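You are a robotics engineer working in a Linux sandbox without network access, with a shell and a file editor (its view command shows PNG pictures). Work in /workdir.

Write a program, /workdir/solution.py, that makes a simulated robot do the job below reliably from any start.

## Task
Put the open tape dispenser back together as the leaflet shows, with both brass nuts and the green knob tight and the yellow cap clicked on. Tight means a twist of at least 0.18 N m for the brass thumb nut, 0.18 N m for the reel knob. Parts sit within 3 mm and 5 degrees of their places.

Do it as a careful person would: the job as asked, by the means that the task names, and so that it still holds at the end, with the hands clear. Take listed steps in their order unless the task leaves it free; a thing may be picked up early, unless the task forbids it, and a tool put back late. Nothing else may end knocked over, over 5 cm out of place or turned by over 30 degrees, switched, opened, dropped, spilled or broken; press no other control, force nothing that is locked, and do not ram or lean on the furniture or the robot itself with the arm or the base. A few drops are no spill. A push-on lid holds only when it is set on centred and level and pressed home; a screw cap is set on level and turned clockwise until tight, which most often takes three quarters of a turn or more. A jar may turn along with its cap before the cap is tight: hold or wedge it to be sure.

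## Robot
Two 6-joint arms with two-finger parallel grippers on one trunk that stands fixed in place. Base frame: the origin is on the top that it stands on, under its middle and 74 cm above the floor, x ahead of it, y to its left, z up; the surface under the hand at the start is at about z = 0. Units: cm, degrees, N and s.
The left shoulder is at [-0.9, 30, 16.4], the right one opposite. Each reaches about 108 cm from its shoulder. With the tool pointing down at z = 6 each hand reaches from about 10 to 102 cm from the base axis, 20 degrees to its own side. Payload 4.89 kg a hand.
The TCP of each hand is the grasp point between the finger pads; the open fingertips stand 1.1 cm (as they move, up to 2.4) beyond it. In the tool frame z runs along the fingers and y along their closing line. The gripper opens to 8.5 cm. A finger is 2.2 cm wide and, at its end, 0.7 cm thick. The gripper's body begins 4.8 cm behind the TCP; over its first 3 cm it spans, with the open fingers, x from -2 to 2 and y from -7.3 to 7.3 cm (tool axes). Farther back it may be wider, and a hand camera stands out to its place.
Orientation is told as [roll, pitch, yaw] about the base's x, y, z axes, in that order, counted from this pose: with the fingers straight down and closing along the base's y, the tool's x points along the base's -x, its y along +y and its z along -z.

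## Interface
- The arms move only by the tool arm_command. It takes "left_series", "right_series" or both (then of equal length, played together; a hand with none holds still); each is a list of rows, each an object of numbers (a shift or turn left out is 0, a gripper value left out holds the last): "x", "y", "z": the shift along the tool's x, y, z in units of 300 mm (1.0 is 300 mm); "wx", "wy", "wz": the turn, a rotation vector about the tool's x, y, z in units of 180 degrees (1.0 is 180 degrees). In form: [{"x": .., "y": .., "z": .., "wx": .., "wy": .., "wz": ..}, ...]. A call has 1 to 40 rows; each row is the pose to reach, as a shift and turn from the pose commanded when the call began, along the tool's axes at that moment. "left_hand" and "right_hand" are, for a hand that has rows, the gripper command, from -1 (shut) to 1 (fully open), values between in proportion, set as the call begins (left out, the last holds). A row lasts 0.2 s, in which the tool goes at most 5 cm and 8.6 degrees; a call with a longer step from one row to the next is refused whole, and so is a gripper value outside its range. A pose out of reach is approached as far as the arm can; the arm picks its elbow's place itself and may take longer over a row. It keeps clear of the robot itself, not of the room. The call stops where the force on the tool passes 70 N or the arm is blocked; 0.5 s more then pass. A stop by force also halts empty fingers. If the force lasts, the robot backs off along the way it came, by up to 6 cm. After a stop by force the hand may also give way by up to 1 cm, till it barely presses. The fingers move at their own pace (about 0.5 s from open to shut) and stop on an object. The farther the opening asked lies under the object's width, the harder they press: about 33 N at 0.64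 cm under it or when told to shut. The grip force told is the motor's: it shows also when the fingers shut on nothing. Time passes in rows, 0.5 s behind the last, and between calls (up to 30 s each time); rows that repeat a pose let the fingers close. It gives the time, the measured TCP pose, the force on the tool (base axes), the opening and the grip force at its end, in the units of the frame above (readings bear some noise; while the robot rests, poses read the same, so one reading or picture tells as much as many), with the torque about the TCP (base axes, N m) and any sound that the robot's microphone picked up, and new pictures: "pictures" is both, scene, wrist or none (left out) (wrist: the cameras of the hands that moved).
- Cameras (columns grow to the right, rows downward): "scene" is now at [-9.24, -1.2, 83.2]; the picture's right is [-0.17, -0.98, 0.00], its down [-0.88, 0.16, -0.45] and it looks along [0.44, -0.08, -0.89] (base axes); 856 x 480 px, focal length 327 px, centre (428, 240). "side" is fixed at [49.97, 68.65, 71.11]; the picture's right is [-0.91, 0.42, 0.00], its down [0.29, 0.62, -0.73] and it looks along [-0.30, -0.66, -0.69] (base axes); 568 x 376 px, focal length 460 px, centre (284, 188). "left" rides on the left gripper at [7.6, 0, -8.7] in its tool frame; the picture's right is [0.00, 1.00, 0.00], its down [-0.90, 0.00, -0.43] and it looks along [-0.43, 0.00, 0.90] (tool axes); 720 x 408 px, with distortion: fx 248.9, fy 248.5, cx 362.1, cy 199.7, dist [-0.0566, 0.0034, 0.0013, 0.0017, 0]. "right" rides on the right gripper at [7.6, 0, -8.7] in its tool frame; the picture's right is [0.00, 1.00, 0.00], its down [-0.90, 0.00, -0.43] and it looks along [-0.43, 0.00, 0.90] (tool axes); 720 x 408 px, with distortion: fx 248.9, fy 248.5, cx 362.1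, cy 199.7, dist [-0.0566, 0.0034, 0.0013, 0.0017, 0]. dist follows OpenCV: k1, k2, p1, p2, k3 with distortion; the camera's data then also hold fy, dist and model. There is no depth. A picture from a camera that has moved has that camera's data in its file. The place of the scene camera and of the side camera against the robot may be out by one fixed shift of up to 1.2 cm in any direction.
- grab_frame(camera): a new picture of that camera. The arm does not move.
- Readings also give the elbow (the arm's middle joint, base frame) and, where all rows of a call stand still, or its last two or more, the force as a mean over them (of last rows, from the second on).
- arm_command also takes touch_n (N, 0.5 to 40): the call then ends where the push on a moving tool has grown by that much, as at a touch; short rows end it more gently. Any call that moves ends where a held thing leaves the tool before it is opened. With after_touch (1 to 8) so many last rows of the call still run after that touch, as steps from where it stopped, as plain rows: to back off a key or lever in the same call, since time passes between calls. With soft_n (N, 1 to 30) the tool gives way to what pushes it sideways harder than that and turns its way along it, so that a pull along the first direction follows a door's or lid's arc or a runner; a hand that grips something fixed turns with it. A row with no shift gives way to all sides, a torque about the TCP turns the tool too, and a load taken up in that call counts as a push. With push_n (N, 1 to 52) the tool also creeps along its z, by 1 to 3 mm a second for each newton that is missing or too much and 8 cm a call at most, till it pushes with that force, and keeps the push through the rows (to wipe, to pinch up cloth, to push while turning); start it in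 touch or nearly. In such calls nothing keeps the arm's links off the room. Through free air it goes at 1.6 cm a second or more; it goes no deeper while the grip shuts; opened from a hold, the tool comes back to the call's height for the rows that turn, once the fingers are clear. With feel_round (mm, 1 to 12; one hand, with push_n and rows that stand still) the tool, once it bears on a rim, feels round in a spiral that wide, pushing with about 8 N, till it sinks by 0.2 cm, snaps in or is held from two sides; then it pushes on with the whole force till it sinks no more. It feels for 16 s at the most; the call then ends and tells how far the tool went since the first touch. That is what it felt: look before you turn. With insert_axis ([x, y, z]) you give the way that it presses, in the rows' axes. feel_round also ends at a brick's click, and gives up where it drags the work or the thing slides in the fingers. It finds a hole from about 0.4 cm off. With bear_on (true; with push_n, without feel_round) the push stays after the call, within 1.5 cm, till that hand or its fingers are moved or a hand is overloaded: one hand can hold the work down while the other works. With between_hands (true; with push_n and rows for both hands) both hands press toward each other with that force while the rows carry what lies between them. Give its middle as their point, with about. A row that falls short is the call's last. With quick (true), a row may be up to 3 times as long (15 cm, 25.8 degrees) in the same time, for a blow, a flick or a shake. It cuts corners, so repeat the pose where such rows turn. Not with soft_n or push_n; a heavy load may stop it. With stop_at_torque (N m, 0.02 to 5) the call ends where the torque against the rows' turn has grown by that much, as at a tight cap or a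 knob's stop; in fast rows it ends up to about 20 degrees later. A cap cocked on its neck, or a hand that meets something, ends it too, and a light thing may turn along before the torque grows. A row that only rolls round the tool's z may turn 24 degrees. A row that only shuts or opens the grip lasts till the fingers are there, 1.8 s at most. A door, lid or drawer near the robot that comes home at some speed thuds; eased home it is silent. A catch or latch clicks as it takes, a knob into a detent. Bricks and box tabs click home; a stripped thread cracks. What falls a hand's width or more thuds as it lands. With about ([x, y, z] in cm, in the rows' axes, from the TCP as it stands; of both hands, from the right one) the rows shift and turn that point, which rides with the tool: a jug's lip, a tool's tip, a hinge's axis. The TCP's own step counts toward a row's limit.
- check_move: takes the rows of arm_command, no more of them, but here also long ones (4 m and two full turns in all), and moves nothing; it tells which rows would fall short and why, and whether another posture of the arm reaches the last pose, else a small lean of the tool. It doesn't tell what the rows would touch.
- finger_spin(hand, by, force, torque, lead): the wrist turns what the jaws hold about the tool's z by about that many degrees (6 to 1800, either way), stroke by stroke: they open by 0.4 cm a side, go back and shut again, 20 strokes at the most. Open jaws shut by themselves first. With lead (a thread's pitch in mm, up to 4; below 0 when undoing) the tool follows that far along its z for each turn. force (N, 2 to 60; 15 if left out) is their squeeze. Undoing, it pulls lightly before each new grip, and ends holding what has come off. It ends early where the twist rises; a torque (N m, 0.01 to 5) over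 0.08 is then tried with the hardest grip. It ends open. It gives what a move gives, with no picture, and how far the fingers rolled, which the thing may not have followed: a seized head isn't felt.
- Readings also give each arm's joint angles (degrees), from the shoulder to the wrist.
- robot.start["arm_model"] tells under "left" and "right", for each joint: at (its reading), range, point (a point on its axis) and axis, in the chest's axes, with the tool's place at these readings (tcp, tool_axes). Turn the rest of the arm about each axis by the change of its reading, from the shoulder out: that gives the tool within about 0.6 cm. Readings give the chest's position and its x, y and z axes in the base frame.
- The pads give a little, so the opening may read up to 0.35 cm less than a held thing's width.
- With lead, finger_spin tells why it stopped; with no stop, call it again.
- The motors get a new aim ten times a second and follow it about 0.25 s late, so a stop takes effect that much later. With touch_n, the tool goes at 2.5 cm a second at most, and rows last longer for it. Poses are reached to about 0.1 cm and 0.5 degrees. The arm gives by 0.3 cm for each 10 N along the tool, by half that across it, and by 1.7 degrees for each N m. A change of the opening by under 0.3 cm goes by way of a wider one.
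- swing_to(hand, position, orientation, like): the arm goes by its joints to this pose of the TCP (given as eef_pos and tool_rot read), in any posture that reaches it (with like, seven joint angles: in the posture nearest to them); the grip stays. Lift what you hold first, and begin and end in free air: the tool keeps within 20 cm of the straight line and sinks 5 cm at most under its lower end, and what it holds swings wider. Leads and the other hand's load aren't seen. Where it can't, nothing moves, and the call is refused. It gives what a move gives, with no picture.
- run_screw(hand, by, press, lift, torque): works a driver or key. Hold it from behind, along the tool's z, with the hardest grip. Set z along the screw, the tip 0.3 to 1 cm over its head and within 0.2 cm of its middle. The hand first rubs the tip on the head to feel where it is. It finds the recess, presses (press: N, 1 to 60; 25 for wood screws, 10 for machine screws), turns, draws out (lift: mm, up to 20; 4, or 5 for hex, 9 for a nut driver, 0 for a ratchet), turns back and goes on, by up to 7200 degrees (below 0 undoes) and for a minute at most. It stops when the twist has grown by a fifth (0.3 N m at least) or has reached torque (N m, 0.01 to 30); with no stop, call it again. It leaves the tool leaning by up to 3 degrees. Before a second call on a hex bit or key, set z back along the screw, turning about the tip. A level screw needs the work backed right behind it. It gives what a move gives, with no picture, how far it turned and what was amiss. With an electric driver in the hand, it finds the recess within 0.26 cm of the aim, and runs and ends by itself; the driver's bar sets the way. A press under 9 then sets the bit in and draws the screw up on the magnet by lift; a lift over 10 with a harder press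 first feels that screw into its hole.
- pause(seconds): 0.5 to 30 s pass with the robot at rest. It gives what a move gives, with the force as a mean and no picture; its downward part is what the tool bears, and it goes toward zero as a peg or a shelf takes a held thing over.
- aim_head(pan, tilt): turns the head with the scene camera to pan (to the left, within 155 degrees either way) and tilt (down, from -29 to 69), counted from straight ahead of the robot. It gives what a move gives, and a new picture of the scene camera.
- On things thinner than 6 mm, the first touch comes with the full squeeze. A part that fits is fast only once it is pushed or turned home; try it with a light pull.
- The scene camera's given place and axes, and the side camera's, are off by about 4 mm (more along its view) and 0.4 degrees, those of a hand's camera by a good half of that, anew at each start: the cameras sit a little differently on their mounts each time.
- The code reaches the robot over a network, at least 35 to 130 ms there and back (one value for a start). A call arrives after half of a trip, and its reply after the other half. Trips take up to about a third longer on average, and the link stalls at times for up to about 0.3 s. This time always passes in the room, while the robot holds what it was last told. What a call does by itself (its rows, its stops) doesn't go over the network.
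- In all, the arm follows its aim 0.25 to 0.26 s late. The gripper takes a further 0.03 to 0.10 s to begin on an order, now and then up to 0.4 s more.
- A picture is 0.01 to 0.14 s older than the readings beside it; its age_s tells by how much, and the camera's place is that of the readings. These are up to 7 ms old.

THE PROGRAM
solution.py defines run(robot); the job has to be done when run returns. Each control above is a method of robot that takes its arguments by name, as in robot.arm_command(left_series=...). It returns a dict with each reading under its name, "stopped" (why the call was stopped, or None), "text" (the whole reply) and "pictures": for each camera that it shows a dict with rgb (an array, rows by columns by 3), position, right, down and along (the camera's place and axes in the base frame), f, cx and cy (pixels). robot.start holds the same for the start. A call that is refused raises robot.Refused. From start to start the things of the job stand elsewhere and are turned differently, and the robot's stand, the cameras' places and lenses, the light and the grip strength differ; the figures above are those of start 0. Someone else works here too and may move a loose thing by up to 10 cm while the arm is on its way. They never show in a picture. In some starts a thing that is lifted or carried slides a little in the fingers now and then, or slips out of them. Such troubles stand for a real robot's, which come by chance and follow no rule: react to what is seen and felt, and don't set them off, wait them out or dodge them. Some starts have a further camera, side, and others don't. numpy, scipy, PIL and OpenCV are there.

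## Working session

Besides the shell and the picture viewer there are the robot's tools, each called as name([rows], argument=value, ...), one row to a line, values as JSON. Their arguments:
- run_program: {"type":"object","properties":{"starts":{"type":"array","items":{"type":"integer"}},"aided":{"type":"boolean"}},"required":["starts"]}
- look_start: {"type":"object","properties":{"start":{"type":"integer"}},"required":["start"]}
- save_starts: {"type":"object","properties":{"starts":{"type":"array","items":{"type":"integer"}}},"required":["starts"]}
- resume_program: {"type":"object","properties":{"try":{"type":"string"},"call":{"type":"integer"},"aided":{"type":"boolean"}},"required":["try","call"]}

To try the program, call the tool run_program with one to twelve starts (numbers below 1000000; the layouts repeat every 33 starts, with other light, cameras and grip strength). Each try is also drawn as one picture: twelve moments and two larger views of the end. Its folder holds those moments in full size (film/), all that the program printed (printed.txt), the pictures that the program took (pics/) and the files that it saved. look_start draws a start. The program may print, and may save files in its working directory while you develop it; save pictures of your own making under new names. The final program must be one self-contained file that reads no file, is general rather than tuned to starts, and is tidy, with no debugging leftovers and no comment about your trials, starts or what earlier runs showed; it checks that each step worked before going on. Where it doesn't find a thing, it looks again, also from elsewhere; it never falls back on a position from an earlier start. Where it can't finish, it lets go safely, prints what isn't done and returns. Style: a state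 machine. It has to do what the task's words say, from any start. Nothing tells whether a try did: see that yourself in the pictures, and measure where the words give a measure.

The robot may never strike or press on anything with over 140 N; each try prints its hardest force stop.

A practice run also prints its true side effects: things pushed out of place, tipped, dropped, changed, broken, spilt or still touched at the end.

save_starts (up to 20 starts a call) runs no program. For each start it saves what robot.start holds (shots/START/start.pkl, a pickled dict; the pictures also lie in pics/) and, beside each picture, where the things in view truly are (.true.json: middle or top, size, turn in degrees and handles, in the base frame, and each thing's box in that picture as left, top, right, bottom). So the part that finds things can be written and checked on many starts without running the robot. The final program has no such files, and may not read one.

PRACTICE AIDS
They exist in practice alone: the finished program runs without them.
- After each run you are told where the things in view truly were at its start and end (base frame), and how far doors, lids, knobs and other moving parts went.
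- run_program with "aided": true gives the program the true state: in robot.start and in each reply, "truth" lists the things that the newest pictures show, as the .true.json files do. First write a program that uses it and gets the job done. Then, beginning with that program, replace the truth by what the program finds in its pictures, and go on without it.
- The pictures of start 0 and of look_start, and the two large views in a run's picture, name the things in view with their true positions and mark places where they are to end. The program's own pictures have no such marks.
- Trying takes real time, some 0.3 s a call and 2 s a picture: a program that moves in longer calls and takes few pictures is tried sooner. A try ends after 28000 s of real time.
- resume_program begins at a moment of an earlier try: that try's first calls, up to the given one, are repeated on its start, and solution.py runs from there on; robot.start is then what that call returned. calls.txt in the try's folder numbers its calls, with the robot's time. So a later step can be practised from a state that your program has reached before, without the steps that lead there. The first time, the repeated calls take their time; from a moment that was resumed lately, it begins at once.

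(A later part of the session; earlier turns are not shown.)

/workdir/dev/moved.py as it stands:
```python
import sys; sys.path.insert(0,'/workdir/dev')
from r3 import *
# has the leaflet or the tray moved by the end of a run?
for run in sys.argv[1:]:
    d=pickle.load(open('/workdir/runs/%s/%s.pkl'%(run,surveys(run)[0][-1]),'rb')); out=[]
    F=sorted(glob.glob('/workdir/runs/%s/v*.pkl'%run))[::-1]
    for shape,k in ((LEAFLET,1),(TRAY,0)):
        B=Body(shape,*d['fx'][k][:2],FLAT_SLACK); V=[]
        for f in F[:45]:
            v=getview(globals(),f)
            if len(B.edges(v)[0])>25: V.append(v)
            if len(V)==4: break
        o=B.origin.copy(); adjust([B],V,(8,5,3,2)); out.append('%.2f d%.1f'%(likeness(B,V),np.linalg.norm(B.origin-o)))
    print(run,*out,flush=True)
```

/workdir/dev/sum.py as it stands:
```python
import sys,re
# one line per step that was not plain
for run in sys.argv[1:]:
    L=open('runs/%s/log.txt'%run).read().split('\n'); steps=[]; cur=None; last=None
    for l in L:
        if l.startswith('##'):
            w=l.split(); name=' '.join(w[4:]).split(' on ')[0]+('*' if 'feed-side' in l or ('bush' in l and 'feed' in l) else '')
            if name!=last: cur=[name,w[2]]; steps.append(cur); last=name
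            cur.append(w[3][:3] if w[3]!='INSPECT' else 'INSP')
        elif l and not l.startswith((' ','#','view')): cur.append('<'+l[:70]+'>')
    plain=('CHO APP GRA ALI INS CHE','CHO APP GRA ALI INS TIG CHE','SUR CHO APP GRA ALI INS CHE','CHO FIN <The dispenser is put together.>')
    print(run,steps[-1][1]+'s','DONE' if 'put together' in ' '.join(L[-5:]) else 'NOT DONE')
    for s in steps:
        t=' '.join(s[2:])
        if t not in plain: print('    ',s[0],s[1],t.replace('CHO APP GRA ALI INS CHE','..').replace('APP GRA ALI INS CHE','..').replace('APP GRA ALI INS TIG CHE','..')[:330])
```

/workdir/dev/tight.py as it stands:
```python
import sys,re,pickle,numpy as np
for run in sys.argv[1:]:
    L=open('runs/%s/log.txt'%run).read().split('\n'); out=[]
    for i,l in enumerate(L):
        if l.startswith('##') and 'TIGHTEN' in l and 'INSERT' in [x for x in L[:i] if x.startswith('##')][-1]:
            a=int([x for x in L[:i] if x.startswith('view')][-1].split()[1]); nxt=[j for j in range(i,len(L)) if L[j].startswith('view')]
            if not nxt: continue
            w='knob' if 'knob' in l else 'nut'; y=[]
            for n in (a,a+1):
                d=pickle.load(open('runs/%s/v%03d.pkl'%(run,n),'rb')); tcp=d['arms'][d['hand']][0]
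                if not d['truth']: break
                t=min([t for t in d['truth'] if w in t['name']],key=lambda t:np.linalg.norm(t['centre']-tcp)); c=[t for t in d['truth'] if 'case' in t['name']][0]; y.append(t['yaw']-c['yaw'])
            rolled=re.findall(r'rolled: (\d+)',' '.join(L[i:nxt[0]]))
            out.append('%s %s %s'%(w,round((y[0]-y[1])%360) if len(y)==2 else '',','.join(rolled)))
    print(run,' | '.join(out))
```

```bash
cd /workdir && cat src/p_job.py
```

```text
# ---------------------------------------------------------------- the job

SURVEY = [(28, 14, 28, -93, -11), (34, 17, 32, -42, -22), (47, 25, 33, 15, -12), (38, 58, 27, 88, -16), (38, 38, 27, 150, -14)]
ROUND_THE_CASE = [(-165, -15), (-75, 20), (15, -15), (95, 10)]
ROUND_A_PART = [(-120, -25), (-30, 10), (60, -25), (150, 10)]
UNSEEN = Body(Shape(blocks=[([63, -150, 0], [90, 150, 150]), ([54, -35, 0], [63, 40, 26])]), np.zeros(3))
SHUT, NEARLY_SHUT = 0.0, 0.6
TWISTS = (0.28, 0.24, 0.2)      # each is tight; the greatest that the fingers can give is used
MOST_VISITS = {"SURVEY": 10, "INSPECT": 20, "APPROACH": 30, "GRASP": 20, "SET_DOWN": 16, "ALIGN": 12, "TIGHTEN": 6, "PRESS": 4}


class State(Enum):
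    SURVEY = auto()     # find the case, the fixtures and the loose parts
    CHOOSE = auto()     # pick the part for the next step
    INSPECT = auto()    # look at a doubtful part from several sides
    APPROACH = auto()   # go over the part and measure its place
    GRASP = auto()
    TOPPLE = auto()     # lay a bar flat that stands on its edge
    SET_DOWN = auto()   # put the held part on a free spot, to take it anew
    ALIGN = auto()      # carry it over its shaft
    INSERT = auto()
    TIGHTEN = auto()
    PRESS = auto()
    CHECK = auto()      # see that it sits on its shaft
    FINISH = auto()
    END = auto()


class Job:
    """The state machine. Each state is the method of its name, and returns the next state."""

    def __init__(self, robot):
        self.rig = Rig(robot)
        self.mover = Mover(self.rig, [UNSEEN])
        self.scene = Scene()
        self.planner = Planner(self.scene)
        self.steps = list(STEPS)
        self.visits = Counter()
        self.part = self.grip = None
        self.holding = self.straight = self.inspected = self.placed = self.tight = False
        self.yaw = 0.0

    def run(self):
        state = State.SURVEY
        while state is not State.END:
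            self.visits[state.name] += 1
            if self.visits[state.name] > MOST_VISITS.get(state.name, np.inf):
                print(f"Giving up: {state.name.lower()} was tried too often.")
                state = State.FINISH
            self.note(state)  #DEV
            try:
                state = getattr(self, state.name.lower())()
            except Dropped:
                print(f"The {self.grip.kind.name} left the fingers.")
                self.let_go()
                state = State.CHECK if self.over_shaft() else State.SURVEY
            except (NoWay, self.rig.robot.Refused) as reason:
                print(f"No way in {state.name.lower()}: {reason}")
                state = State.END if state is State.FINISH else State.SET_DOWN if self.holding else State.CHOOSE if self.scene.case else State.SURVEY
        print("Not done: " + "; ".join(map(str, self.steps)) if self.steps else "The dispenser is put together.")

    # ------------------------------------------------------------ small moves and measures

    @property
    def step(self):
        return self.steps[0]

    @property
    def hand(self):
        return self.grip.hand

    @property
    def arm(self):
        return self.rig.arms[self.hand]

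    def held(self):
        return self.grip.part(self.arm.tcp, self.arm.axes)

    def over_shaft(self):
        return np.linalg.norm((self.arm.tcp - self.scene.seated(self.step).centre)[:2]) < 6

    def shift(self, by, opening=None, **options):
        return self.mover.line(self.hand, (self.arm.aim[0] + by, self.arm.aim[1]), opening, **options)

    def set_fingers(self, opening):
        return self.shift(0 * UP, opening, settle=3)

    def reach(self, tcp, **options):
        """Takes the TCP to a place nearby, making up for what the arm falls short."""
        reply = self.shift(tcp - self.arm.tcp, settle=1, **options)
        for _ in range(2):
            miss = tcp - self.arm.tcp
            if not reply["complete"] or (np.hypot(*miss[:2]) < 0.06 and abs(miss[2]) < 0.12):
                break
            reply = self.shift(miss, settle=1, **options)
        return reply["complete"]

    def travel_over(self, pose, goal, opening=None):
        """Takes the hand to a pose over its goal; a goal to which there is no way is not tried again."""
        try:
            self.mover.travel(self.hand, pose, opening, [goal])
        except NoWay:
            self.planner.failures.append((self.hand, goal))
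            raise

    def take_up(self):
        self.holding, self.placed = True, False
        self.mover.load[self.hand] = covering_balls(self.held(), self.arm.tcp, self.arm.axes)

    def let_go(self):
        """Opens the fingers and lifts them clear."""
        self.holding = False
        self.mover.load[self.hand] = np.zeros((0, 4))
        self.set_fingers(self.grip.opening)
        self.shift(max(TALLEST_THING + 4.5 - self.arm.tcp[2], 0) * UP, settle=2)

    def look_around(self, hand, target, sides, past=(), distance=19):
        """Views of a target past these bodies, from these sides (yaw and tilt in degrees, as for the left hand)."""
        views = []
        for yaw, tilt in sides:
            poses = eye_poses(target, distance, yaw * DEG * MIRROR[hand][1], tilt * DEG)
            views.append(self.mover.peek(hand, (pose for pose in poses if in_sight(target, pose, past)), NEARLY_SHUT))
        return [view for view in views if view]

    def refit_case(self, views, others=()):
        """Corrects the case's place by close views; false if the case is not about there."""
        case = self.scene.case
        before = case.origin, case.axes
        snap(case, views, level_shifts(0.6, 0.1), others)
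        adjust([case], views, others=others)
        self.note("case", case.origin - before[0], angle_between(case.axes, before[1]) / DEG, likeness(case, views, others))  #DEV
        if likeness(case, views, others) > 0.33:
            return True
        case.origin, case.axes = before
        return False

    def refit_grip(self, view, slack):
        """Corrects the grip by where a view shows the part between the fingers; slack is in tool axes."""
        arm, part = self.arm, self.held()
        fingers = Body(Shape(blocks=gripper_boxes(arm.opening)[:-3]), arm.tcp, arm.axes)
        to_part = np.abs(part.axes.T @ arm.axes)
        part.slack = np.concatenate([to_part @ slack[:3], to_part @ slack[3:]])
        views = [view.unmasked()]
        adjust([part], views, (5, 3, 2, 1.5, 1.5), [fingers])
        self.note("grip", (part.centre - self.held().centre) @ arm.axes, part.tilt / DEG, likeness(part, views, [fingers]))  #DEV
        self.grip = Grip(self.hand, part, (arm.tcp, arm.axes), self.grip.opening)

    def spin(self, by, torque, axes):
        """Turns a nut or knob on, brings the open fingers back round it, and returns what the robot reported."""
        step, arm = self.step, self.arm
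        reply = self.rig.call("finger_spin", hand=self.hand, by=by, force=15, torque=torque, lead=step.pitch_mm)
        arm.resync()
        height = self.grip.pose(self.scene.seated(step, 0, step.seat + 0.2))[0][2]
        back = stance_of(self.hand, np.array([*arm.tcp[:2], height]), axes)
        self.mover.play(self.hand, sweep(arm.stance, back, self.hand), self.grip.opening, settle=1)
        return reply["text"]

    def comes_off(self):
        """Grips a nut or knob and pulls lightly; true if it comes up its shaft."""
        self.shift(-0.2 * UP)
        self.set_fingers(SHUT)
        return self.arm.opening > self.grip.kind.width - 0.4 and self.shift(UP, touch_n=3, shift=0.1)["complete"]

    # ------------------------------------------------------------ the states

    def survey(self):
        scene, views = self.scene, []
        first = scene.case is None
        if first:
            self.rig.call("aim_head", pan=0, tilt=60)
            self.mover.draw_in()
        wander = (self.visits["SURVEY"] - 1) * 2.4
        for hand, (x, y, z, yaw, tilt) in itertools.product(HANDS, SURVEY):
            place = np.array([x, y, z]) + min(wander, 5) * heading(wander + x)
            yaw += min(10 * wander, 30) * np.sin(wander)
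            poses = [(each * MIRROR[hand], tool_axes(yaw * DEG * MIRROR[hand][1], tilt * DEG)) for each in (place, np.array([x, y, z]))]
            views.append(self.mover.peek(hand, poses, NEARLY_SHUT))
        views = [view for view in views if view]
        case = find_case(CASE if first else scene.case.shape, views)
        fixtures = find_fixtures(views, case)
        self.mover.solids = [case, *fixtures]
        if first:
            for hand in HANDS[::-1]:
                close = self.look_around(hand, case.origin + 7 * UP, ROUND_THE_CASE)
                self.rig.arms[hand].mount[:] = 0
                adjust([case], close, (12, 8, 5, 3, 2, 1.5, 1.5), calibrate=[hand] if close else [])
            for fixture in fixtures[:2]:
                adjust([fixture], views, others=[case])
        self.note("survey case", case.origin, likeness(case, views))  #DEV
        if likeness(case, views) < 0.35:
            return State.SURVEY
        scene.case, scene.fixtures = case, fixtures
        scene.find_parts([step.kind for step in self.steps], views)
        return State.CHOOSE

    def choose(self):
        if not self.steps:
            return State.FINISH
        parts = [part for part in self.scene.parts if part.kind is self.step.kind]
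        if self.placed or not parts:
            return State.CHECK if self.visits["GRASP"] else State.SURVEY
        self.part = max(parts, key=lambda part: part.score - part.tipped)
        self.inspected = False
        return State.INSPECT if self.part.tipped or self.part.score < 0.42 or self.visits["GRASP"] else State.APPROACH

    def inspect(self):
        part, views = self.part, []
        for hand in sorted(HANDS, key=lambda hand: np.linalg.norm(part.centre - [30, 25, 0] * MIRROR[hand])):
            if len(views) < 3:
                views += self.look_around(hand, part.centre + 0.5 * UP, ROUND_A_PART, [self.scene.case])
        seen = self.scene.recognise(part.kind, part.centre[:2], part.yaw, views, thorough=True)
        self.note("inspect", len(views), seen.centre, seen.tilt / DEG, seen.score)  #DEV
        if seen.score < 0.3:
            return State.SURVEY
        if part.kind is KNOB and seen.lengthwise @ part.lengthwise < 0:
            seen = seen.reversed()      # its ends look alike
        self.scene.replace(part, seen)
        self.part, self.inspected = seen, True
        return State.APPROACH

    def approach(self):
        part, case = self.part, self.scene.case
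        straight_grip = self.planner.straight_grip(part, self.step)
        grip = straight_grip or self.planner.any_grip(part)
        if grip is None:
            print(f"No room to grip the {part.kind.name}.")
            self.planner.failures.clear()
            return State.SURVEY if self.inspected else State.INSPECT
        self.grip, self.straight = grip, straight_grip is not None
        hover, bodies = grip.hover(part), self.scene.bodies(part.centre, 16, part)
        wide = grip.opening + 1.6
        self.travel_over(hover, grip.pose(part), wide if room(grip.hand, hover, wide, bodies) > 0 else grip.opening)
        view = self.rig.look(grip.hand)
        if self.inspected and not in_sight(part.centre, hover, [case]):
            return State.GRASP
        seen = self.scene.measure(part, view)
        self.note("approach", self.straight, seen.centre, seen.centre - part.centre, seen.score)  #DEV
        if seen.score < (0.2 if self.inspected else 0.4):
            return State.SURVEY if self.inspected else State.INSPECT
        if part.kind in (NUT, CAP) and not (part.tipped or self.inspected):
            if self.scene.likeliest([seen, self.scene.measure(part.reversed(), view)], [view]) is not seen:
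                return State.INSPECT
        self.scene.replace(part, seen)
        self.part = seen
        return State.GRASP if room(grip.hand, grip.pose(seen), grip.opening, bodies) > 0 else State.APPROACH

    def grasp(self):
        part, arm = self.part, self.arm
        tcp, axes = self.grip.pose(part)
        above = max(part.centre[2] + part.kind.height / 2 + 0.6 - (tcp[2] - 2.4), 1.0)
        self.shift(tcp + above * UP - arm.tcp, self.grip.opening, settle=1)
        if self.reach(tcp, touch_n=5) or abs(arm.tcp[2] - tcp[2]) < 0.2:
            self.set_fingers(SHUT)
            if part.kind is BAR and abs(arm.opening - BAR.height) < 0.3:
                return State.TOPPLE
            if -0.4 - 0.7 * (part.kind is SPOOL and part.tipped) < arm.opening - part.kind.width < 0.3:
                closing = arm.axes[:, 1]
                squared = turn(unit(np.cross(closing, part.lengthwise)) * np.arcsin(closing @ part.lengthwise))
                held = Part(part.kind, part.centre + closing * ((arm.tcp - tcp) @ closing), squared @ part.axes)
                self.grip = Grip(self.hand, held, (arm.tcp, arm.axes), self.grip.opening)
                self.refit_grip(self.rig.look(self.hand), np.array([0.1, 0, 0, 0, 0, 0]))
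                self.take_up()
                if self.step.pitch_mm and np.linalg.norm((part.centre - self.scene.seated(self.step).centre)[:2]) < 0.5:
                    return State.TIGHTEN
                return State.ALIGN if self.straight else State.SET_DOWN
        self.planner.failures.append((self.hand, (tcp, axes)))
        self.let_go()
        return State.INSPECT

    def topple(self):
        part, arm = self.part, self.arm
        floor, bodies = float(self.scene.floor(part.centre)), self.scene.bodies(part.centre, 16, part)
        side = max((arm.axes[:, 1], -arm.axes[:, 1]), key=lambda side: room_distance(part.centre[None] + 2.5 * side, bodies)[0])
        self.set_fingers(1.5)
        self.shift((floor + BAR.width - 0.5 - (arm.tcp + fingertip(1.5) * arm.axes[:, 2])[2]) * UP)
        self.shift(2.5 * side, touch_n=5)
        self.part = Part.resting(BAR, part.centre + 1.6 * side, floor, part.yaw)
        self.scene.replace(part, self.part)
        self.let_go()
        return State.INSPECT

    def set_down(self):
        pose = self.planner.resting_place(self.grip, self.part)
        if pose is None:
            self.planner.failures.clear()
            raise NoWay("no free spot")
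        tcp, axes = pose
        self.travel_over((tcp + 1.5 * UP, axes), pose)
        self.shift(tcp - 0.5 * UP - self.arm.tcp, touch_n=3, shift=0.25)
        held, rest = self.held(), self.grip.resting_tilts()[1]
        self.let_go()
        ahead = held.axes[:, 2 if rest == np.pi / 2 else 0]
        part = Part.resting(held.kind, held.centre, 0, np.arctan2(ahead[1], ahead[0]), rest)
        self.scene.replace(self.part, part)
        self.part, self.inspected = part, False
        return State.INSPECT if part.tipped or self.visits["INSERT"] else State.APPROACH

    def align(self):
        step = self.step
        merit, self.yaw = self.planner.seating(self.grip, step)
        if merit == -np.inf:
            return State.SET_DOWN
        over, seated = (self.grip.pose(self.scene.seated(step, self.yaw, foot)) for foot in (max(step.shaft.tip + 2, 12.6), step.seat))
        self.travel_over(over, seated)
        if self.arm.opening < step.kind.width - 0.5:
            raise Dropped
        view = self.rig.look(self.hand)
        self.refit_grip(view, np.array([0.02, 0, 0.3, 0, 0.0, 0]))
        if not self.refit_case([view], [self.held()]):
            views = self.look_around(other(self.hand), self.scene.case.origin + 5 * UP, ROUND_THE_CASE, distance=30)
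            moved = find_case(self.scene.case.shape, views)
            self.scene.case.origin, self.scene.case.axes = moved.origin, moved.axes
            return State.ALIGN
        return State.INSERT

    def foot(self):
        """The height of the held part's foot."""
        return self.held().centre[2] - self.step.kind.height / 2

    def insert(self):
        step, tip = self.step, self.step.shaft.tip
        target = self.scene.seated(step, self.yaw, tip + 0.35)
        if step.kind is BAR:
            self.mover.line(self.hand, (self.arm.aim[0], self.grip.pose(target)[1]), settle=1)
        self.reach(self.arm.tcp + target.centre - self.held().centre, touch_n=5)
        self.note("engage", self.scene.case.local(self.held().centre) - [step.shaft.x, step.shaft.y, 0])  #DEV
        goal = step.seat + step.thread
        self.shift((goal - 0.3 - self.foot()) * UP, touch_n=4 if step.kind is CAP else 6, settle=1)
        if self.foot() > goal + 0.25:
            self.rig.follow({self.hand: [self.arm.aim] * 2}, push_n=10, feel_round=4)
        self.note("inserted", self.foot(), goal)  #DEV
        if self.foot() > goal + 0.3:
            self.shift(max(tip + 1 - self.foot(), 0) * UP)
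            return State.ALIGN if self.visits["INSERT"] % 2 else State.SET_DOWN
        self.placed = True
        if step.pitch_mm:
            return State.TIGHTEN
        self.let_go()
        return State.CHECK

    def tighten(self):
        arm = self.arm
        self.holding, axes = False, arm.aim[1]
        for _ in range(4):
            if "stopped:" in self.spin(1080, TWISTS[-1], axes):
                break
        self.tight = any("rose to the torque" in self.spin(90, torque, axes) for torque in TWISTS)
        if not self.tight and self.comes_off():
            print(f"The {self.step.kind.name} does not take the thread; it is turned over.")
            self.grip = Grip(self.hand, self.held().reversed(), (arm.tcp, arm.axes), self.grip.opening)
            self.take_up()
            return State.SET_DOWN
        self.let_go()
        return State.CHECK

    def press(self):
        axes = self.grip.pose(self.scene.seated(self.step, self.yaw))[1]
        top = self.scene.seated(self.step).origin + (CAP.height + fingertip(SHUT)) * UP
        self.mover.travel(self.hand, (top + 2.5 * UP, axes), SHUT, [(top, axes)])
        self.reach(top + 1.2 * UP)
        self.shift(-1.7 * UP, touch_n=15, shift=0.2)
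        self.rig.cap_clicked |= self.arm.tcp[2] < top[2] + 0.1
        self.let_go()
        return State.CHECK

    def check(self):
        step, scene = self.step, self.scene
        seat = scene.seated(step)
        views = [self.rig.look(self.hand)] if self.over_shaft() else []
        for more in ([], ROUND_THE_CASE):
            views += self.look_around(self.hand, seat.centre, more)
            if views:
                self.refit_case(views, [seat])
                part = scene.on_shaft(step, views)
                self.note("check", len(views), part.origin[2], step.seat, part.score)  #DEV
                seated = part.score > 0.35 and part.origin[2] < step.seat + 0.25
                if seated:
                    break
        self.placed = bool(views) and part.score > 0.35
        if not self.placed:
            return State.SURVEY
        scene.replace(self.part, *[part] * (not seated))
        self.part = part
        if step.kind is CAP and not self.rig.cap_clicked:
            return State.PRESS
        if not seated or (step.pitch_mm and not self.tight):
            return State.APPROACH
        scene.add_to_case(self.steps.pop(0))
        self.visits.clear()
        self.planner.failures.clear()
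        self.placed = self.tight = False
        return State.CHOOSE

    def finish(self):
        if self.holding:
            with contextlib.suppress(NoWay, Dropped):
                self.set_down()
        if self.holding:
            with contextlib.suppress(Dropped):
                self.shift(-self.arm.tcp[2] * UP, touch_n=3)
            self.let_go()
        self.mover.draw_in()
        return State.END


def run(robot):
    Job(robot).run()
```

run_program(starts=[92,34,39,45,53,58,61,62], aided=true)

```text
start 92: the program ran to its end; ended at 1210 s after 385 calls; force stops 0; side effects: none; picture: runs/030_start92/film.png
truly, at the start (base frame, cm): open dispenser case middle [32.3, -5.3, 5.6], turned -176.0 degrees; brass bush middle [16.8, 21.7, 0.5], turned -104.0 degrees; pillar sleeve middle [48.4, 0.7, 2.0], turned -94.0 degrees; brass bush middle [39.5, 8.9, 0.8], turned 15.0 degrees; pillar sleeve middle [24.4, 38.0, 2.0], turned -1.0 degrees; ribbed feed roller middle [17.7, 30.6, 1.5], turned 173.0 degrees; rubber pinch roller middle [39.2, 42.9, 1.5], turned -43.0 degrees; bridge bar middle [40.7, 22.0, 2.3], turned 0.0 degrees; guide spool middle [18.1, -9.3, 2.0], turned -96.0 degrees; reel hub middle [24.9, -27.2, 2.3], turned 103.0 degrees; small tape roll middle [56.4, -39.1, 1.0], turned 89.0 degrees; reel flange middle [21.0, -41.4, 0.8], turned 23.0 degrees; brass thumb nut middle [32.5, 11.0, 1.6], turned 144.0 degrees; brass thumb nut middle [38.2, 31.7, 1.6], turned -93.0 degrees; shaft cap middle [35.1, -17.8, 0.7], turned 3.0 degrees; reel knob middle [44.2, -47.0, 0.8], turned 52.0 degrees
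truly, at the end (base frame, cm): open dispenser case middle [32.1, -5.3, 5.6], turned -174.0 degrees; brass bush middle [40.0, -5.7, 5.5], turned -71.0 degrees; pillar sleeve middle [39.2, 1.1, 7.0], turned -94.0 degrees; brass bush middle [39.7, -3.2, 5.5], turned -65.0 degrees; pillar sleeve middle [40.5, -10.0, 7.0], turned -14.0 degrees; ribbed feed roller middle [39.7, -3.2, 7.4], turned -170.0 degrees; rubber pinch roller middle [40.0, -5.7, 7.4], turned -131.0 degrees; bridge bar middle [39.9, -4.4, 9.3], turned 6.0 degrees; guide spool middle [34.2, 0.0, 7.0], turned -95.0 degrees; reel hub middle [27.3, -7.2, 7.3], turned 121.0 degrees; small tape roll middle [27.3, -7.3, 7.3], turned 151.0 degrees; reel flange middle [27.3, -7.3, 9.0], turned -41.0 degrees; brass thumb nut middle [39.2, 1.1, 10.3], turned 132.0 degrees; brass thumb nut middle [40.5, -10.0, 10.3], turned -131.0 degrees; shaft cap middle [34.1, 0.0, 9.7], turned -27.0 degrees; reel knob middle [27.3, -7.2, 10.6], turned 71.0 degrees
The dispenser is put together.

start 34: the program ran to its end; ended at 1241 s after 389 calls; force stops 0; side effects: none; picture: runs/030_start34/film.png
truly, at the start (base frame, cm): open dispenser case middle [34.4, 13.0, 5.6], turned -94.0 degrees; brass bush middle [34.1, 40.2, 1.3], turned 136.0 degrees; pillar sleeve middle [20.2, 35.1, 2.0], turned -37.0 degrees; brass bush middle [6.5, 28.9, 0.5], turned 120.0 degrees; pillar sleeve middle [17.5, 23.8, 2.0], turned 47.0 degrees; ribbed feed roller middle [15.6, 54.2, 1.5], turned -141.0 degrees; rubber pinch roller middle [18.7, 18.2, 1.5], turned 140.0 degrees; bridge bar middle [40.7, 42.0, 2.3], turned 0.0 degrees; guide spool middle [17.9, 11.3, 2.0], turned 101.0 degrees; reel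 hub middle [39.9, -6.9, 2.3], turned -90.0 degrees; small tape roll middle [42.1, -21.4, 1.0], turned 16.0 degrees; reel flange middle [15.8, -15.4, 0.8], turned -169.0 degrees; brass thumb nut middle [34.9, 59.3, 0.8], turned 55.0 degrees; brass thumb nut middle [47.1, 16.2, 0.8], turned -82.0 degrees; shaft cap middle [31.5, -7.0, 0.7], turned 80.0 degrees; reel knob middle [29.2, -17.4, 0.8], turned 38.0 degrees
truly, at the end (base frame, cm): open dispenser case middle [34.1, 13.0, 5.6], turned -94.0 degrees; brass bush middle [33.5, 20.8, 5.5], turned 107.0 degrees; pillar sleeve middle [29.1, 21.1, 7.0], turned -114.0 degrees; brass bush middle [35.9, 20.7, 5.5], turned 154.0 degrees; pillar sleeve middle [40.3, 20.3, 7.0], turned 18.0 degrees; ribbed feed roller middle [33.4, 20.8, 7.4], turned 179.0 degrees; rubber pinch roller middle [35.9, 20.7, 7.4], turned 80.0 degrees; bridge bar middle [34.7, 20.8, 9.3], turned -94.0 degrees; guide spool middle [29.3, 15.9, 7.0], turned 70.0 degrees; reel hub middle [35.2, 7.9, 7.3], turned -76.0 degrees; small tape roll middle [35.3, 7.9, 7.3], turned 61.0 degrees; reel flange middle [35.2, 7.9, 9.0], turned -170.0 degrees; brass thumb nut middle [29.1, 21.2, 10.3], turned -20.0 degrees; brass thumb nut middle [40.3, 20.4, 10.3], turned -97.0 degrees; shaft cap middle [29.3, 15.9, 9.7], turned 133.0 degrees; reel knob middle [35.2, 7.9, 10.6], turned 13.0 degrees
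The dispenser is put together.

start 39: the program ran to its end; ended at 1247 s after 421 calls; force stops 0; side effects: none; picture: runs/030_start39/film.png
truly, at the start (base frame, cm): open dispenser case middle [30.8, -3.1, 5.6], turned 77.0 degrees; brass bush middle [32.6, 29.9, 1.3], turned 8.0 degrees; pillar sleeve middle [14.1, 5.6, 2.0], turned -79.0 degrees; pillar sleeve middle [35.0, 13.9, 2.8], turned -152.0 degrees; ribbed feed roller middle [32.3, 21.4, 2.3], turned 63.0 degrees; rubber pinch roller middle [38.3, 36.8, 1.5], turned -86.0 degrees; bridge bar middle [40.7, 22.0, 2.3], turned 0.0 degrees; guide spool middle [37.3, -19.3, 2.0], turned 40.0 degrees; reel hub middle [42.2, -52.0, 2.3], turned -69.0 degrees; small tape roll middle [44.1, -29.4, 1.0], turned -1.0 degrees; reel flange middle [9.1, -29.6, 0.8], turned 90.0 degrees; brass thumb nut middle [25.9, 18.3, 1.6], turned 124.0 degrees; brass thumb nut middle [19.9, -19.0, 0.8], turned -134.0 degrees; shaft cap middle [32.3, -17.8, 0.7], turned 171.0 degrees; reel knob middle [47.6, -3.2, 0.8], turned -68.0 degrees; dispenser leaflet middle [64.4, -5.8, 13.3], turned -91.0 degrees
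truly, at the end (base frame, cm): open dispenser case middle [30.8, -3.1, 5.6], turned 77.0 degrees; pillar sleeve middle [14.1, 5.6, 2.0], turned -79.0 degrees; pillar sleeve middle [35.0, 13.9, 2.8], turned -152.0 degrees; ribbed feed roller middle [30.2, -11.0, 7.4], turned 62.0 degrees; rubber pinch roller middle [27.8, -10.4, 7.4], turned -130.0 degrees; bridge bar middle [40.7, 22.0, 2.3], turned 0.0 degrees; guide spool middle [37.3, -19.3, 2.0], turned 40.0 degrees; reel hub middle [42.2, -52.0, 2.3], turned -69.0 degrees; small tape roll middle [44.1, -29.4, 1.0], turned -1.0 degrees; reel flange middle [9.1, -29.6, 0.8], turned 90.0 degrees; brass thumb nut middle [25.9, 18.3, 1.6], turned 124.0 degrees; brass thumb nut middle [19.9, -19.0, 0.8], turned -134.0 degrees; shaft cap middle [32.3, -17.8, 0.7], turned 171.0 degrees; reel knob middle [47.6, -3.2, 0.8], turned -68.0 degrees
No room to grip the feed roller.
Giving up: survey was tried too often.
Not done: feed roller on the feed shaft; sleeve on the pinch-side stud; sleeve on the feed-side stud; bridge bar on the row of shafts; thumb nut on the pinch-side stud; thumb nut on the feed-side stud; guide spool on the guide shaft; cap on the guide shaft; reel hub on the spindle; tape roll on the spindle; reel flange on the spindle; reel knob on the spindle

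start 45: the program ran to its end; ended at 1093 s after 332 calls; force stops 0; side effects: none; picture: runs/030_start45/film.png
truly, at the start (base frame, cm): open dispenser case middle [34.8, -15.0, 5.6], turned -90.0 degrees; brass bush middle [11.0, 20.6, 0.5], turned -85.0 degrees; pillar sleeve middle [18.1, 8.9, 2.0], turned 12.0 degrees; brass bush middle [25.6, 20.3, 1.3], turned -110.0 degrees; pillar sleeve middle [17.0, 22.1, 2.0], turned -156.0 degrees; ribbed feed roller middle [36.3, 30.7, 1.5], turned -15.0 degrees; rubber pinch roller middle [46.6, -2.2, 1.5], turned -19.0 degrees; bridge bar middle [40.7, 12.0, 2.3], turned 0.0 degrees; guide spool middle [52.6, -28.9, 2.0], turned -48.0 degrees; reel hub middle [38.2, -55.8, 2.3], turned -69.0 degrees; small tape roll middle [22.3, -34.9, 1.0], turned 104.0 degrees; reel flange middle [18.6, -52.1, 0.8], turned 14.0 degrees; brass thumb nut middle [35.4, 17.6, 1.6], turned 138.0 degrees; brass thumb nut middle [17.6, 17.2, 0.8], turned -86.0 degrees; shaft cap middle [49.7, -23.2, 0.7], turned 150.0 degrees; reel knob middle [40.7, -35.5, 0.8], turned -171.0 degrees
truly, at the end (base frame, cm): open dispenser case middle [34.8, -14.9, 5.6], turned -90.0 degrees; brass bush middle [33.6, -7.1, 5.5], turned -157.0 degrees; pillar sleeve middle [40.5, -7.1, 7.0], turned 17.0 degrees; brass bush middle [36.1, -7.1, 5.5], turned -113.0 degrees; pillar sleeve middle [29.2, -7.1, 7.0], turned 173.0 degrees; ribbed feed roller middle [33.6, -7.1, 7.4], turned -16.0 degrees; rubber pinch roller middle [36.1, -7.1, 7.4], turned -3.0 degrees; bridge bar middle [34.8, -7.0, 9.3], turned -90.0 degrees; guide spool middle [29.8, -12.3, 7.0], turned 28.0 degrees; reel hub middle [36.2, -19.9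, 7.3], turned -1.0 degrees; small tape roll middle [36.3, -19.8, 7.3], turned 138.0 degrees; reel flange middle [36.2, -19.8, 9.0], turned -16.0 degrees; brass thumb nut middle [29.2, -7.0, 10.3], turned 171.0 degrees; brass thumb nut middle [40.4, -7.1, 10.3], turned -174.0 degrees; shaft cap middle [29.8, -12.2, 9.7], turned 165.0 degrees; reel knob middle [36.1, -19.9, 10.6], turned 174.0 degrees
The dispenser is put together.

start 53: the program ran to its end; ended at 1070 s after 336 calls; force stops 0; side effects: none; picture: runs/030_start53/film.png
truly, at the start (base frame, cm): open dispenser case middle [35.8, -11.3, 5.6], turned 152.0 degrees; brass bush middle [43.1, 5.2, 1.3], turned 102.0 degrees; pillar sleeve middle [46.4, 21.4, 2.0], turned -17.0 degrees; brass bush middle [32.6, 23.6, 1.3], turned 11.0 degrees; pillar sleeve middle [48.2, 3.7, 2.0], turned -48.0 degrees; ribbed feed roller middle [15.4, 10.9, 1.5], turned 95.0 degrees; rubber pinch roller middle [36.6, 29.2, 2.3], turned 89.0 degrees; bridge bar middle [40.7, 17.0, 2.3], turned 0.0 degrees; reel hub middle [44.1, -30.2, 2.3], turned -85.0 degrees; small tape roll middle [48.6, -43.4, 1.0], turned 78.0 degrees; reel flange middle [28.8, -31.6, 0.8], turned -75.0 degrees; brass thumb nut middle [13.4, -4.7, 0.8], turned 96.0 degrees; brass thumb nut middle [12.4, 0.8, 0.8], turned -52.0 degrees; reel knob middle [30.4, -41.2, 0.8], turned -129.0 degrees; dispenser leaflet middle [62.0, -5.8, 13.3], turned -86.0 degrees; roller bin middle [60.8, 46.0, 6.3], turned -88.0 degrees
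truly, at the end (base frame, cm): open dispenser case middle [35.6, -11.3, 5.6], turned 150.0 degrees; brass bush middle [42.9, -14.2, 5.5], turned 128.0 degrees; pillar sleeve middle [39.4, -20.1, 7.0], turned -49.0 degrees; brass bush middle [41.7, -16.3, 5.5], turned -110.0 degrees; pillar sleeve middle [45.1, -10.5, 7.0], turned -62.0 degrees; ribbed feed roller middle [42.9, -14.2, 7.4], turned 93.0 degrees; rubber pinch roller middle [41.7, -16.4, 7.4], turned -33.0 degrees; bridge bar middle [42.3, -15.4, 9.3], turned -31.0 degrees; reel hub middle [30.5, -10.0, 7.3], turned -55.0 degrees; small tape roll middle [30.4, -10.0, 7.3], turned 139.0 degrees; reel flange middle [30.6, -10.0, 9.0], turned -61.0 degrees; brass thumb nut middle [39.4, -20.1, 10.3], turned -6.0 degrees; brass thumb nut middle [45.1, -10.5, 10.3], turned -139.0 degrees; reel knob middle [30.5, -10.0, 10.6], turned -114.0 degrees
The dispenser is put together.

start 58: the program ran to its end; ended at 1084 s after 332 calls; force stops 0; side effects: none; picture: runs/030_start58/film.png
truly, at the start (base frame, cm): open dispenser case middle [34.8, -10.0, 5.6], turned -90.0 degrees; brass bush middle [22.3, 1.4, 0.5], turned -141.0 degrees; pillar sleeve middle [38.7, 5.6, 2.8], turned 138.0 degrees; brass bush middle [35.1, 15.9, 1.3], turned 128.0 degrees; pillar sleeve middle [47.3, 15.7, 2.0], turned -28.0 degrees; ribbed feed roller middle [35.4, 29.5, 2.3], turned 17.0 degrees; rubber pinch roller middle [22.2, 31.9, 1.5], turned 107.0 degrees; bridge bar middle [40.7, 17.2, 2.3], turned 0.0 degrees; guide spool middle [43.8, -29.8, 2.0], turned -40.0 degrees; reel hub middle [7.7, -13.8, 2.3], turned -9.0 degrees; small tape roll middle [42.1, -39.8, 1.0], turned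 171.0 degrees; reel flange middle [20.6, -47.8, 0.8], turned -110.0 degrees; brass thumb nut middle [17.0, 11.6, 0.8], turned -173.0 degrees; brass thumb nut middle [23.8, -2.9, 0.8], turned -162.0 degrees; shaft cap middle [17.8, -12.3, 0.7], turned -120.0 degrees; reel knob middle [47.4, -10.7, 0.8], turned 37.0 degrees
truly, at the end (base frame, cm): open dispenser case middle [34.4, -10.0, 5.6], turned -89.0 degrees; brass bush middle [33.0, -2.2, 5.5], turned -111.0 degrees; pillar sleeve middle [28.6, -2.3, 7.0], turned 139.0 degrees; pillar sleeve middle [39.8, -2.1, 7.0], turned -62.0 degrees; ribbed feed roller middle [33.0, -2.2, 7.4], turned 17.0 degrees; rubber pinch roller middle [35.4, -2.2, 7.4], turned 48.0 degrees; bridge bar middle [34.1, -2.1, 9.3], turned 91.0 degrees; guide spool middle [29.3, -7.5, 7.0], turned 48.0 degrees; reel hub middle [35.9, -15.0, 7.3], turned -57.0 degrees; small tape roll middle [35.9, -14.8, 7.3], turned -146.0 degrees; reel flange middle [36.0, -15.0, 9.0], turned -159.0 degrees; brass thumb nut middle [39.8, -2.1, 10.3], turned -168.0 degrees; brass thumb nut middle [28.6, -2.3, 10.3], turned 170.0 degrees; shaft cap middle [29.3, -7.5, 9.8], turned -137.0 degrees; reel knob middle [35.9, -15.0, 10.6], turned 38.0 degrees; dispenser leaflet middle [63.2, -4.9, 13.3], turned -86.0 degrees
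The dispenser is put together.

start 61: the program ran to its end; ended at 1249 s after 373 calls; force stops 0; side effects: none; picture: runs/030_start61/film.png
truly, at the start (base frame, cm): open dispenser case middle [39.4, -3.9, 5.6], turned 174.0 degrees; brass bush middle [47.3, 11.6, 0.5], turned -72.0 degrees; pillar sleeve middle [30.4, 31.1, 2.8], turned -89.0 degrees; pillar sleeve middle [13.9, 28.9, 2.0], turned -142.0 degrees; ribbed feed roller middle [24.9, -1.2, 1.5], turned 166.0 degrees; rubber pinch roller middle [49.6, 16.7, 1.5], turned 106.0 degrees; bridge bar middle [40.7, 22.0, 2.3], turned 0.0 degrees; guide spool middle [48.4, -41.1, 2.0], turned -156.0 degrees; reel hub middle [31.4, -24.8, 2.3], turned 91.0 degrees; small tape roll middle [45.5, -30.1, 1.0], turned -105.0 degrees; reel flange middle [14.9, -21.6, 0.8], turned 47.0 degrees; brass thumb nut middle [22.8, 38.5, 0.8], turned 103.0 degrees; brass thumb nut middle [20.8, -9.6, 0.8], turned -7.0 degrees; shaft cap middle [37.0, -16.5, 0.7], turned 116.0 degrees; reel knob middle [18.5, -37.0, 0.8], turned 46.0 degrees; dispenser leaflet middle [64.6, -0.2, 13.3], turned -91.0 degrees
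truly, at the end (base frame, cm): open dispenser case middle [39.2, -4.0, 5.6], turned 173.0 degrees; pillar sleeve middle [46.3, -10.5, 7.0], turned -151.0 degrees; pillar sleeve middle [47.6, 0.6, 7.0], turned 173.0 degrees; ribbed feed roller middle [47.1, -3.7, 7.4], turned -109.0 degrees; rubber pinch roller middle [46.8, -6.2, 7.4], turned 45.0 degrees; bridge bar middle [47.0, -5.0, 9.3], turned -7.0 degrees; guide spool middle [42.4, 0.6, 7.0], turned -141.0 degrees; reel hub middle [34.1, -4.8, 7.3], turned 117.0 degrees; small tape roll middle [34.0, -4.7, 7.3], turned -62.0 degrees; reel flange middle [34.1, -4.7, 9.0], turned 70.0 degrees; brass thumb nut middle [47.6, 0.6, 10.3], turned 22.0 degrees; brass thumb nut middle [46.3, -10.5, 10.3], turned 36.0 degrees; shaft cap middle [42.4, 0.6, 9.7], turned 101.0 degrees; reel knob middle [34.1, -4.8, 10.6], turned 19.0 degrees; roller bin middle [60.8, 51.0, 6.3], turned -88.0 degrees; dispenser leaflet middle [64.6, -0.2, 13.3], turned -91.0 degrees
The thumb nut left the fingers.
The dispenser is put together.

start 62: the program ran to its end; ended at 1175 s after 352 calls; force stops 0; side effects: none; picture: runs/030_start62/film.png
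truly, at the start (base frame, cm): open dispenser case middle [25.6, 5.8, 5.6], turned -89.0 degrees; brass bush middle [34.6, 26.5, 0.5], turned 130.0 degrees; pillar sleeve middle [16.3, 47.9, 2.0], turned 111.0 degrees; brass bush middle [13.9, 8.9, 0.5], turned 90.0 degrees; pillar sleeve middle [11.1, 4.5, 2.0], turned 50.0 degrees; ribbed feed roller middle [20.4, 36.5, 2.3], turned -38.0 degrees; rubber pinch roller middle [12.2, 29.6, 1.5], turned -77.0 degrees; bridge bar middle [30.7, 32.0, 2.3], turned 0.0 degrees; guide spool middle [12.6, -3.0, 2.0], turned -108.0 degrees; reel hub middle [33.3, -14.4, 2.3], turned -82.0 degrees; small tape roll middle [31.7, -32.5, 1.0], turned 64.0 degrees; reel flange middle [5.3, -15.3, 0.8], turned 13.0 degrees; brass thumb nut middle [40.5, 16.6, 0.8], turned 70.0 degrees; brass thumb nut middle [21.0, 26.9, 1.6], turned 160.0 degrees; shaft cap middle [37.8, 1.2, 0.7], turned 103.0 degrees; reel knob middle [38.4, 8.7, 0.8], turned 100.0 degrees
truly, at the end (base frame, cm): open dispenser case middle [25.4, 5.8, 5.6], turned -88.0 degrees; brass bush middle [26.3, 13.6, 5.5], turned 124.0 degrees; pillar sleeve middle [19.5, 13.3, 7.0], turned 158.0 degrees; brass bush middle [23.8, 13.5, 5.5], turned 71.0 degrees; pillar sleeve middle [30.7, 13.8, 7.0], turned 49.0 degrees; ribbed feed roller middle [23.8, 13.5, 7.4], turned -157.0 degrees; rubber pinch roller middle [26.3, 13.6, 7.4], turned -108.0 degrees; bridge bar middle [25.0, 13.6, 9.3], turned -88.0 degrees; guide spool middle [20.3, 8.1, 7.0], turned -63.0 degrees; reel hub middle [26.9, 0.8, 7.3], turned -55.0 degrees; small tape roll middle [27.0, 0.9, 7.3], turned 79.0 degrees; reel flange middle [26.9, 0.8, 9.0], turned 61.0 degrees; brass thumb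 nut middle [30.7, 13.8, 10.3], turned 61.0 degrees; brass thumb nut middle [19.5, 13.3, 10.3], turned 102.0 degrees; shaft cap middle [20.3, 8.2, 9.7], turned 87.0 degrees; reel knob middle [27.0, 0.8, 10.6], turned 58.0 degrees
The dispenser is put together.
```

```bash
cd /workdir && R="030_start92 030_start34 030_start39 030_start45 030_start53 030_start58 030_start61 030_start62"; python dev/tight.py $R 2>&1 | tail -40; python dev/moved.py $R 2>&1 | tail -12
```

```text
030_start92 nut 25 1080,1080,2,2 | nut 29 1080,1080,1,8 | knob 11 1020,1020,120,1
030_start34 nut 30 1070,1070,21,1 | nut 30 1080,1080,2,11 | knob 10 1020,1020,123,1
030_start39 
030_start45 nut 28 1020,1020,148,2 | nut 27 1080,1080,21,2 | knob 15 1020,1020,82,1
030_start53 nut 26 1020,1020,148,1 | nut 28 1030,1030,86,2 | knob 14 1070,1070,18,1
030_start58 nut 26 1080,1080,2,1 | nut 27 1020,1020,124,2 | knob 11 1030,1030,86,1
030_start61 nut 27 1020,1020,148,2 | nut 27 1030,1030,134,29 | knob 19 1020,1020,121,2
030_start62 nut 26 1080,1080,2,2 | nut 29 1020,1020,148,2 | knob 26 1080,1080,12,2
030_start92 0.74 d0.4 0.87 d0.2
030_start34 0.91 d0.3 0.69 d0.1
030_start39 0.88 d0.1 0.67 d0.1
030_start45 0.91 d0.3 0.71 d0.0
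030_start53 0.81 d0.5 0.85 d0.2
030_start58 0.89 d0.7 0.71 d0.0
030_start61 0.68 d0.4 0.88 d0.1
030_start62 0.90 d0.6 0.61 d0.1
```

```bash
cd /workdir && python dev/sum.py 030_start39 | cut -c1-220 | head -120
```

```text
030_start39 279s NOT DONE
     bush* 142 CHO APP INSP APP GRA SET ..
     feed roller 279 .. SUR CHO INSP SUR CHO INSP SUR CHO INSP SUR CHO INSP SUR CHO INSP SUR CHO INSP SUR CHO INSP APP <No room to grip the feed roller.> SUR CHO INSP SUR CHO INSP SUR CHO INSP <Giving up: survey was trie
```

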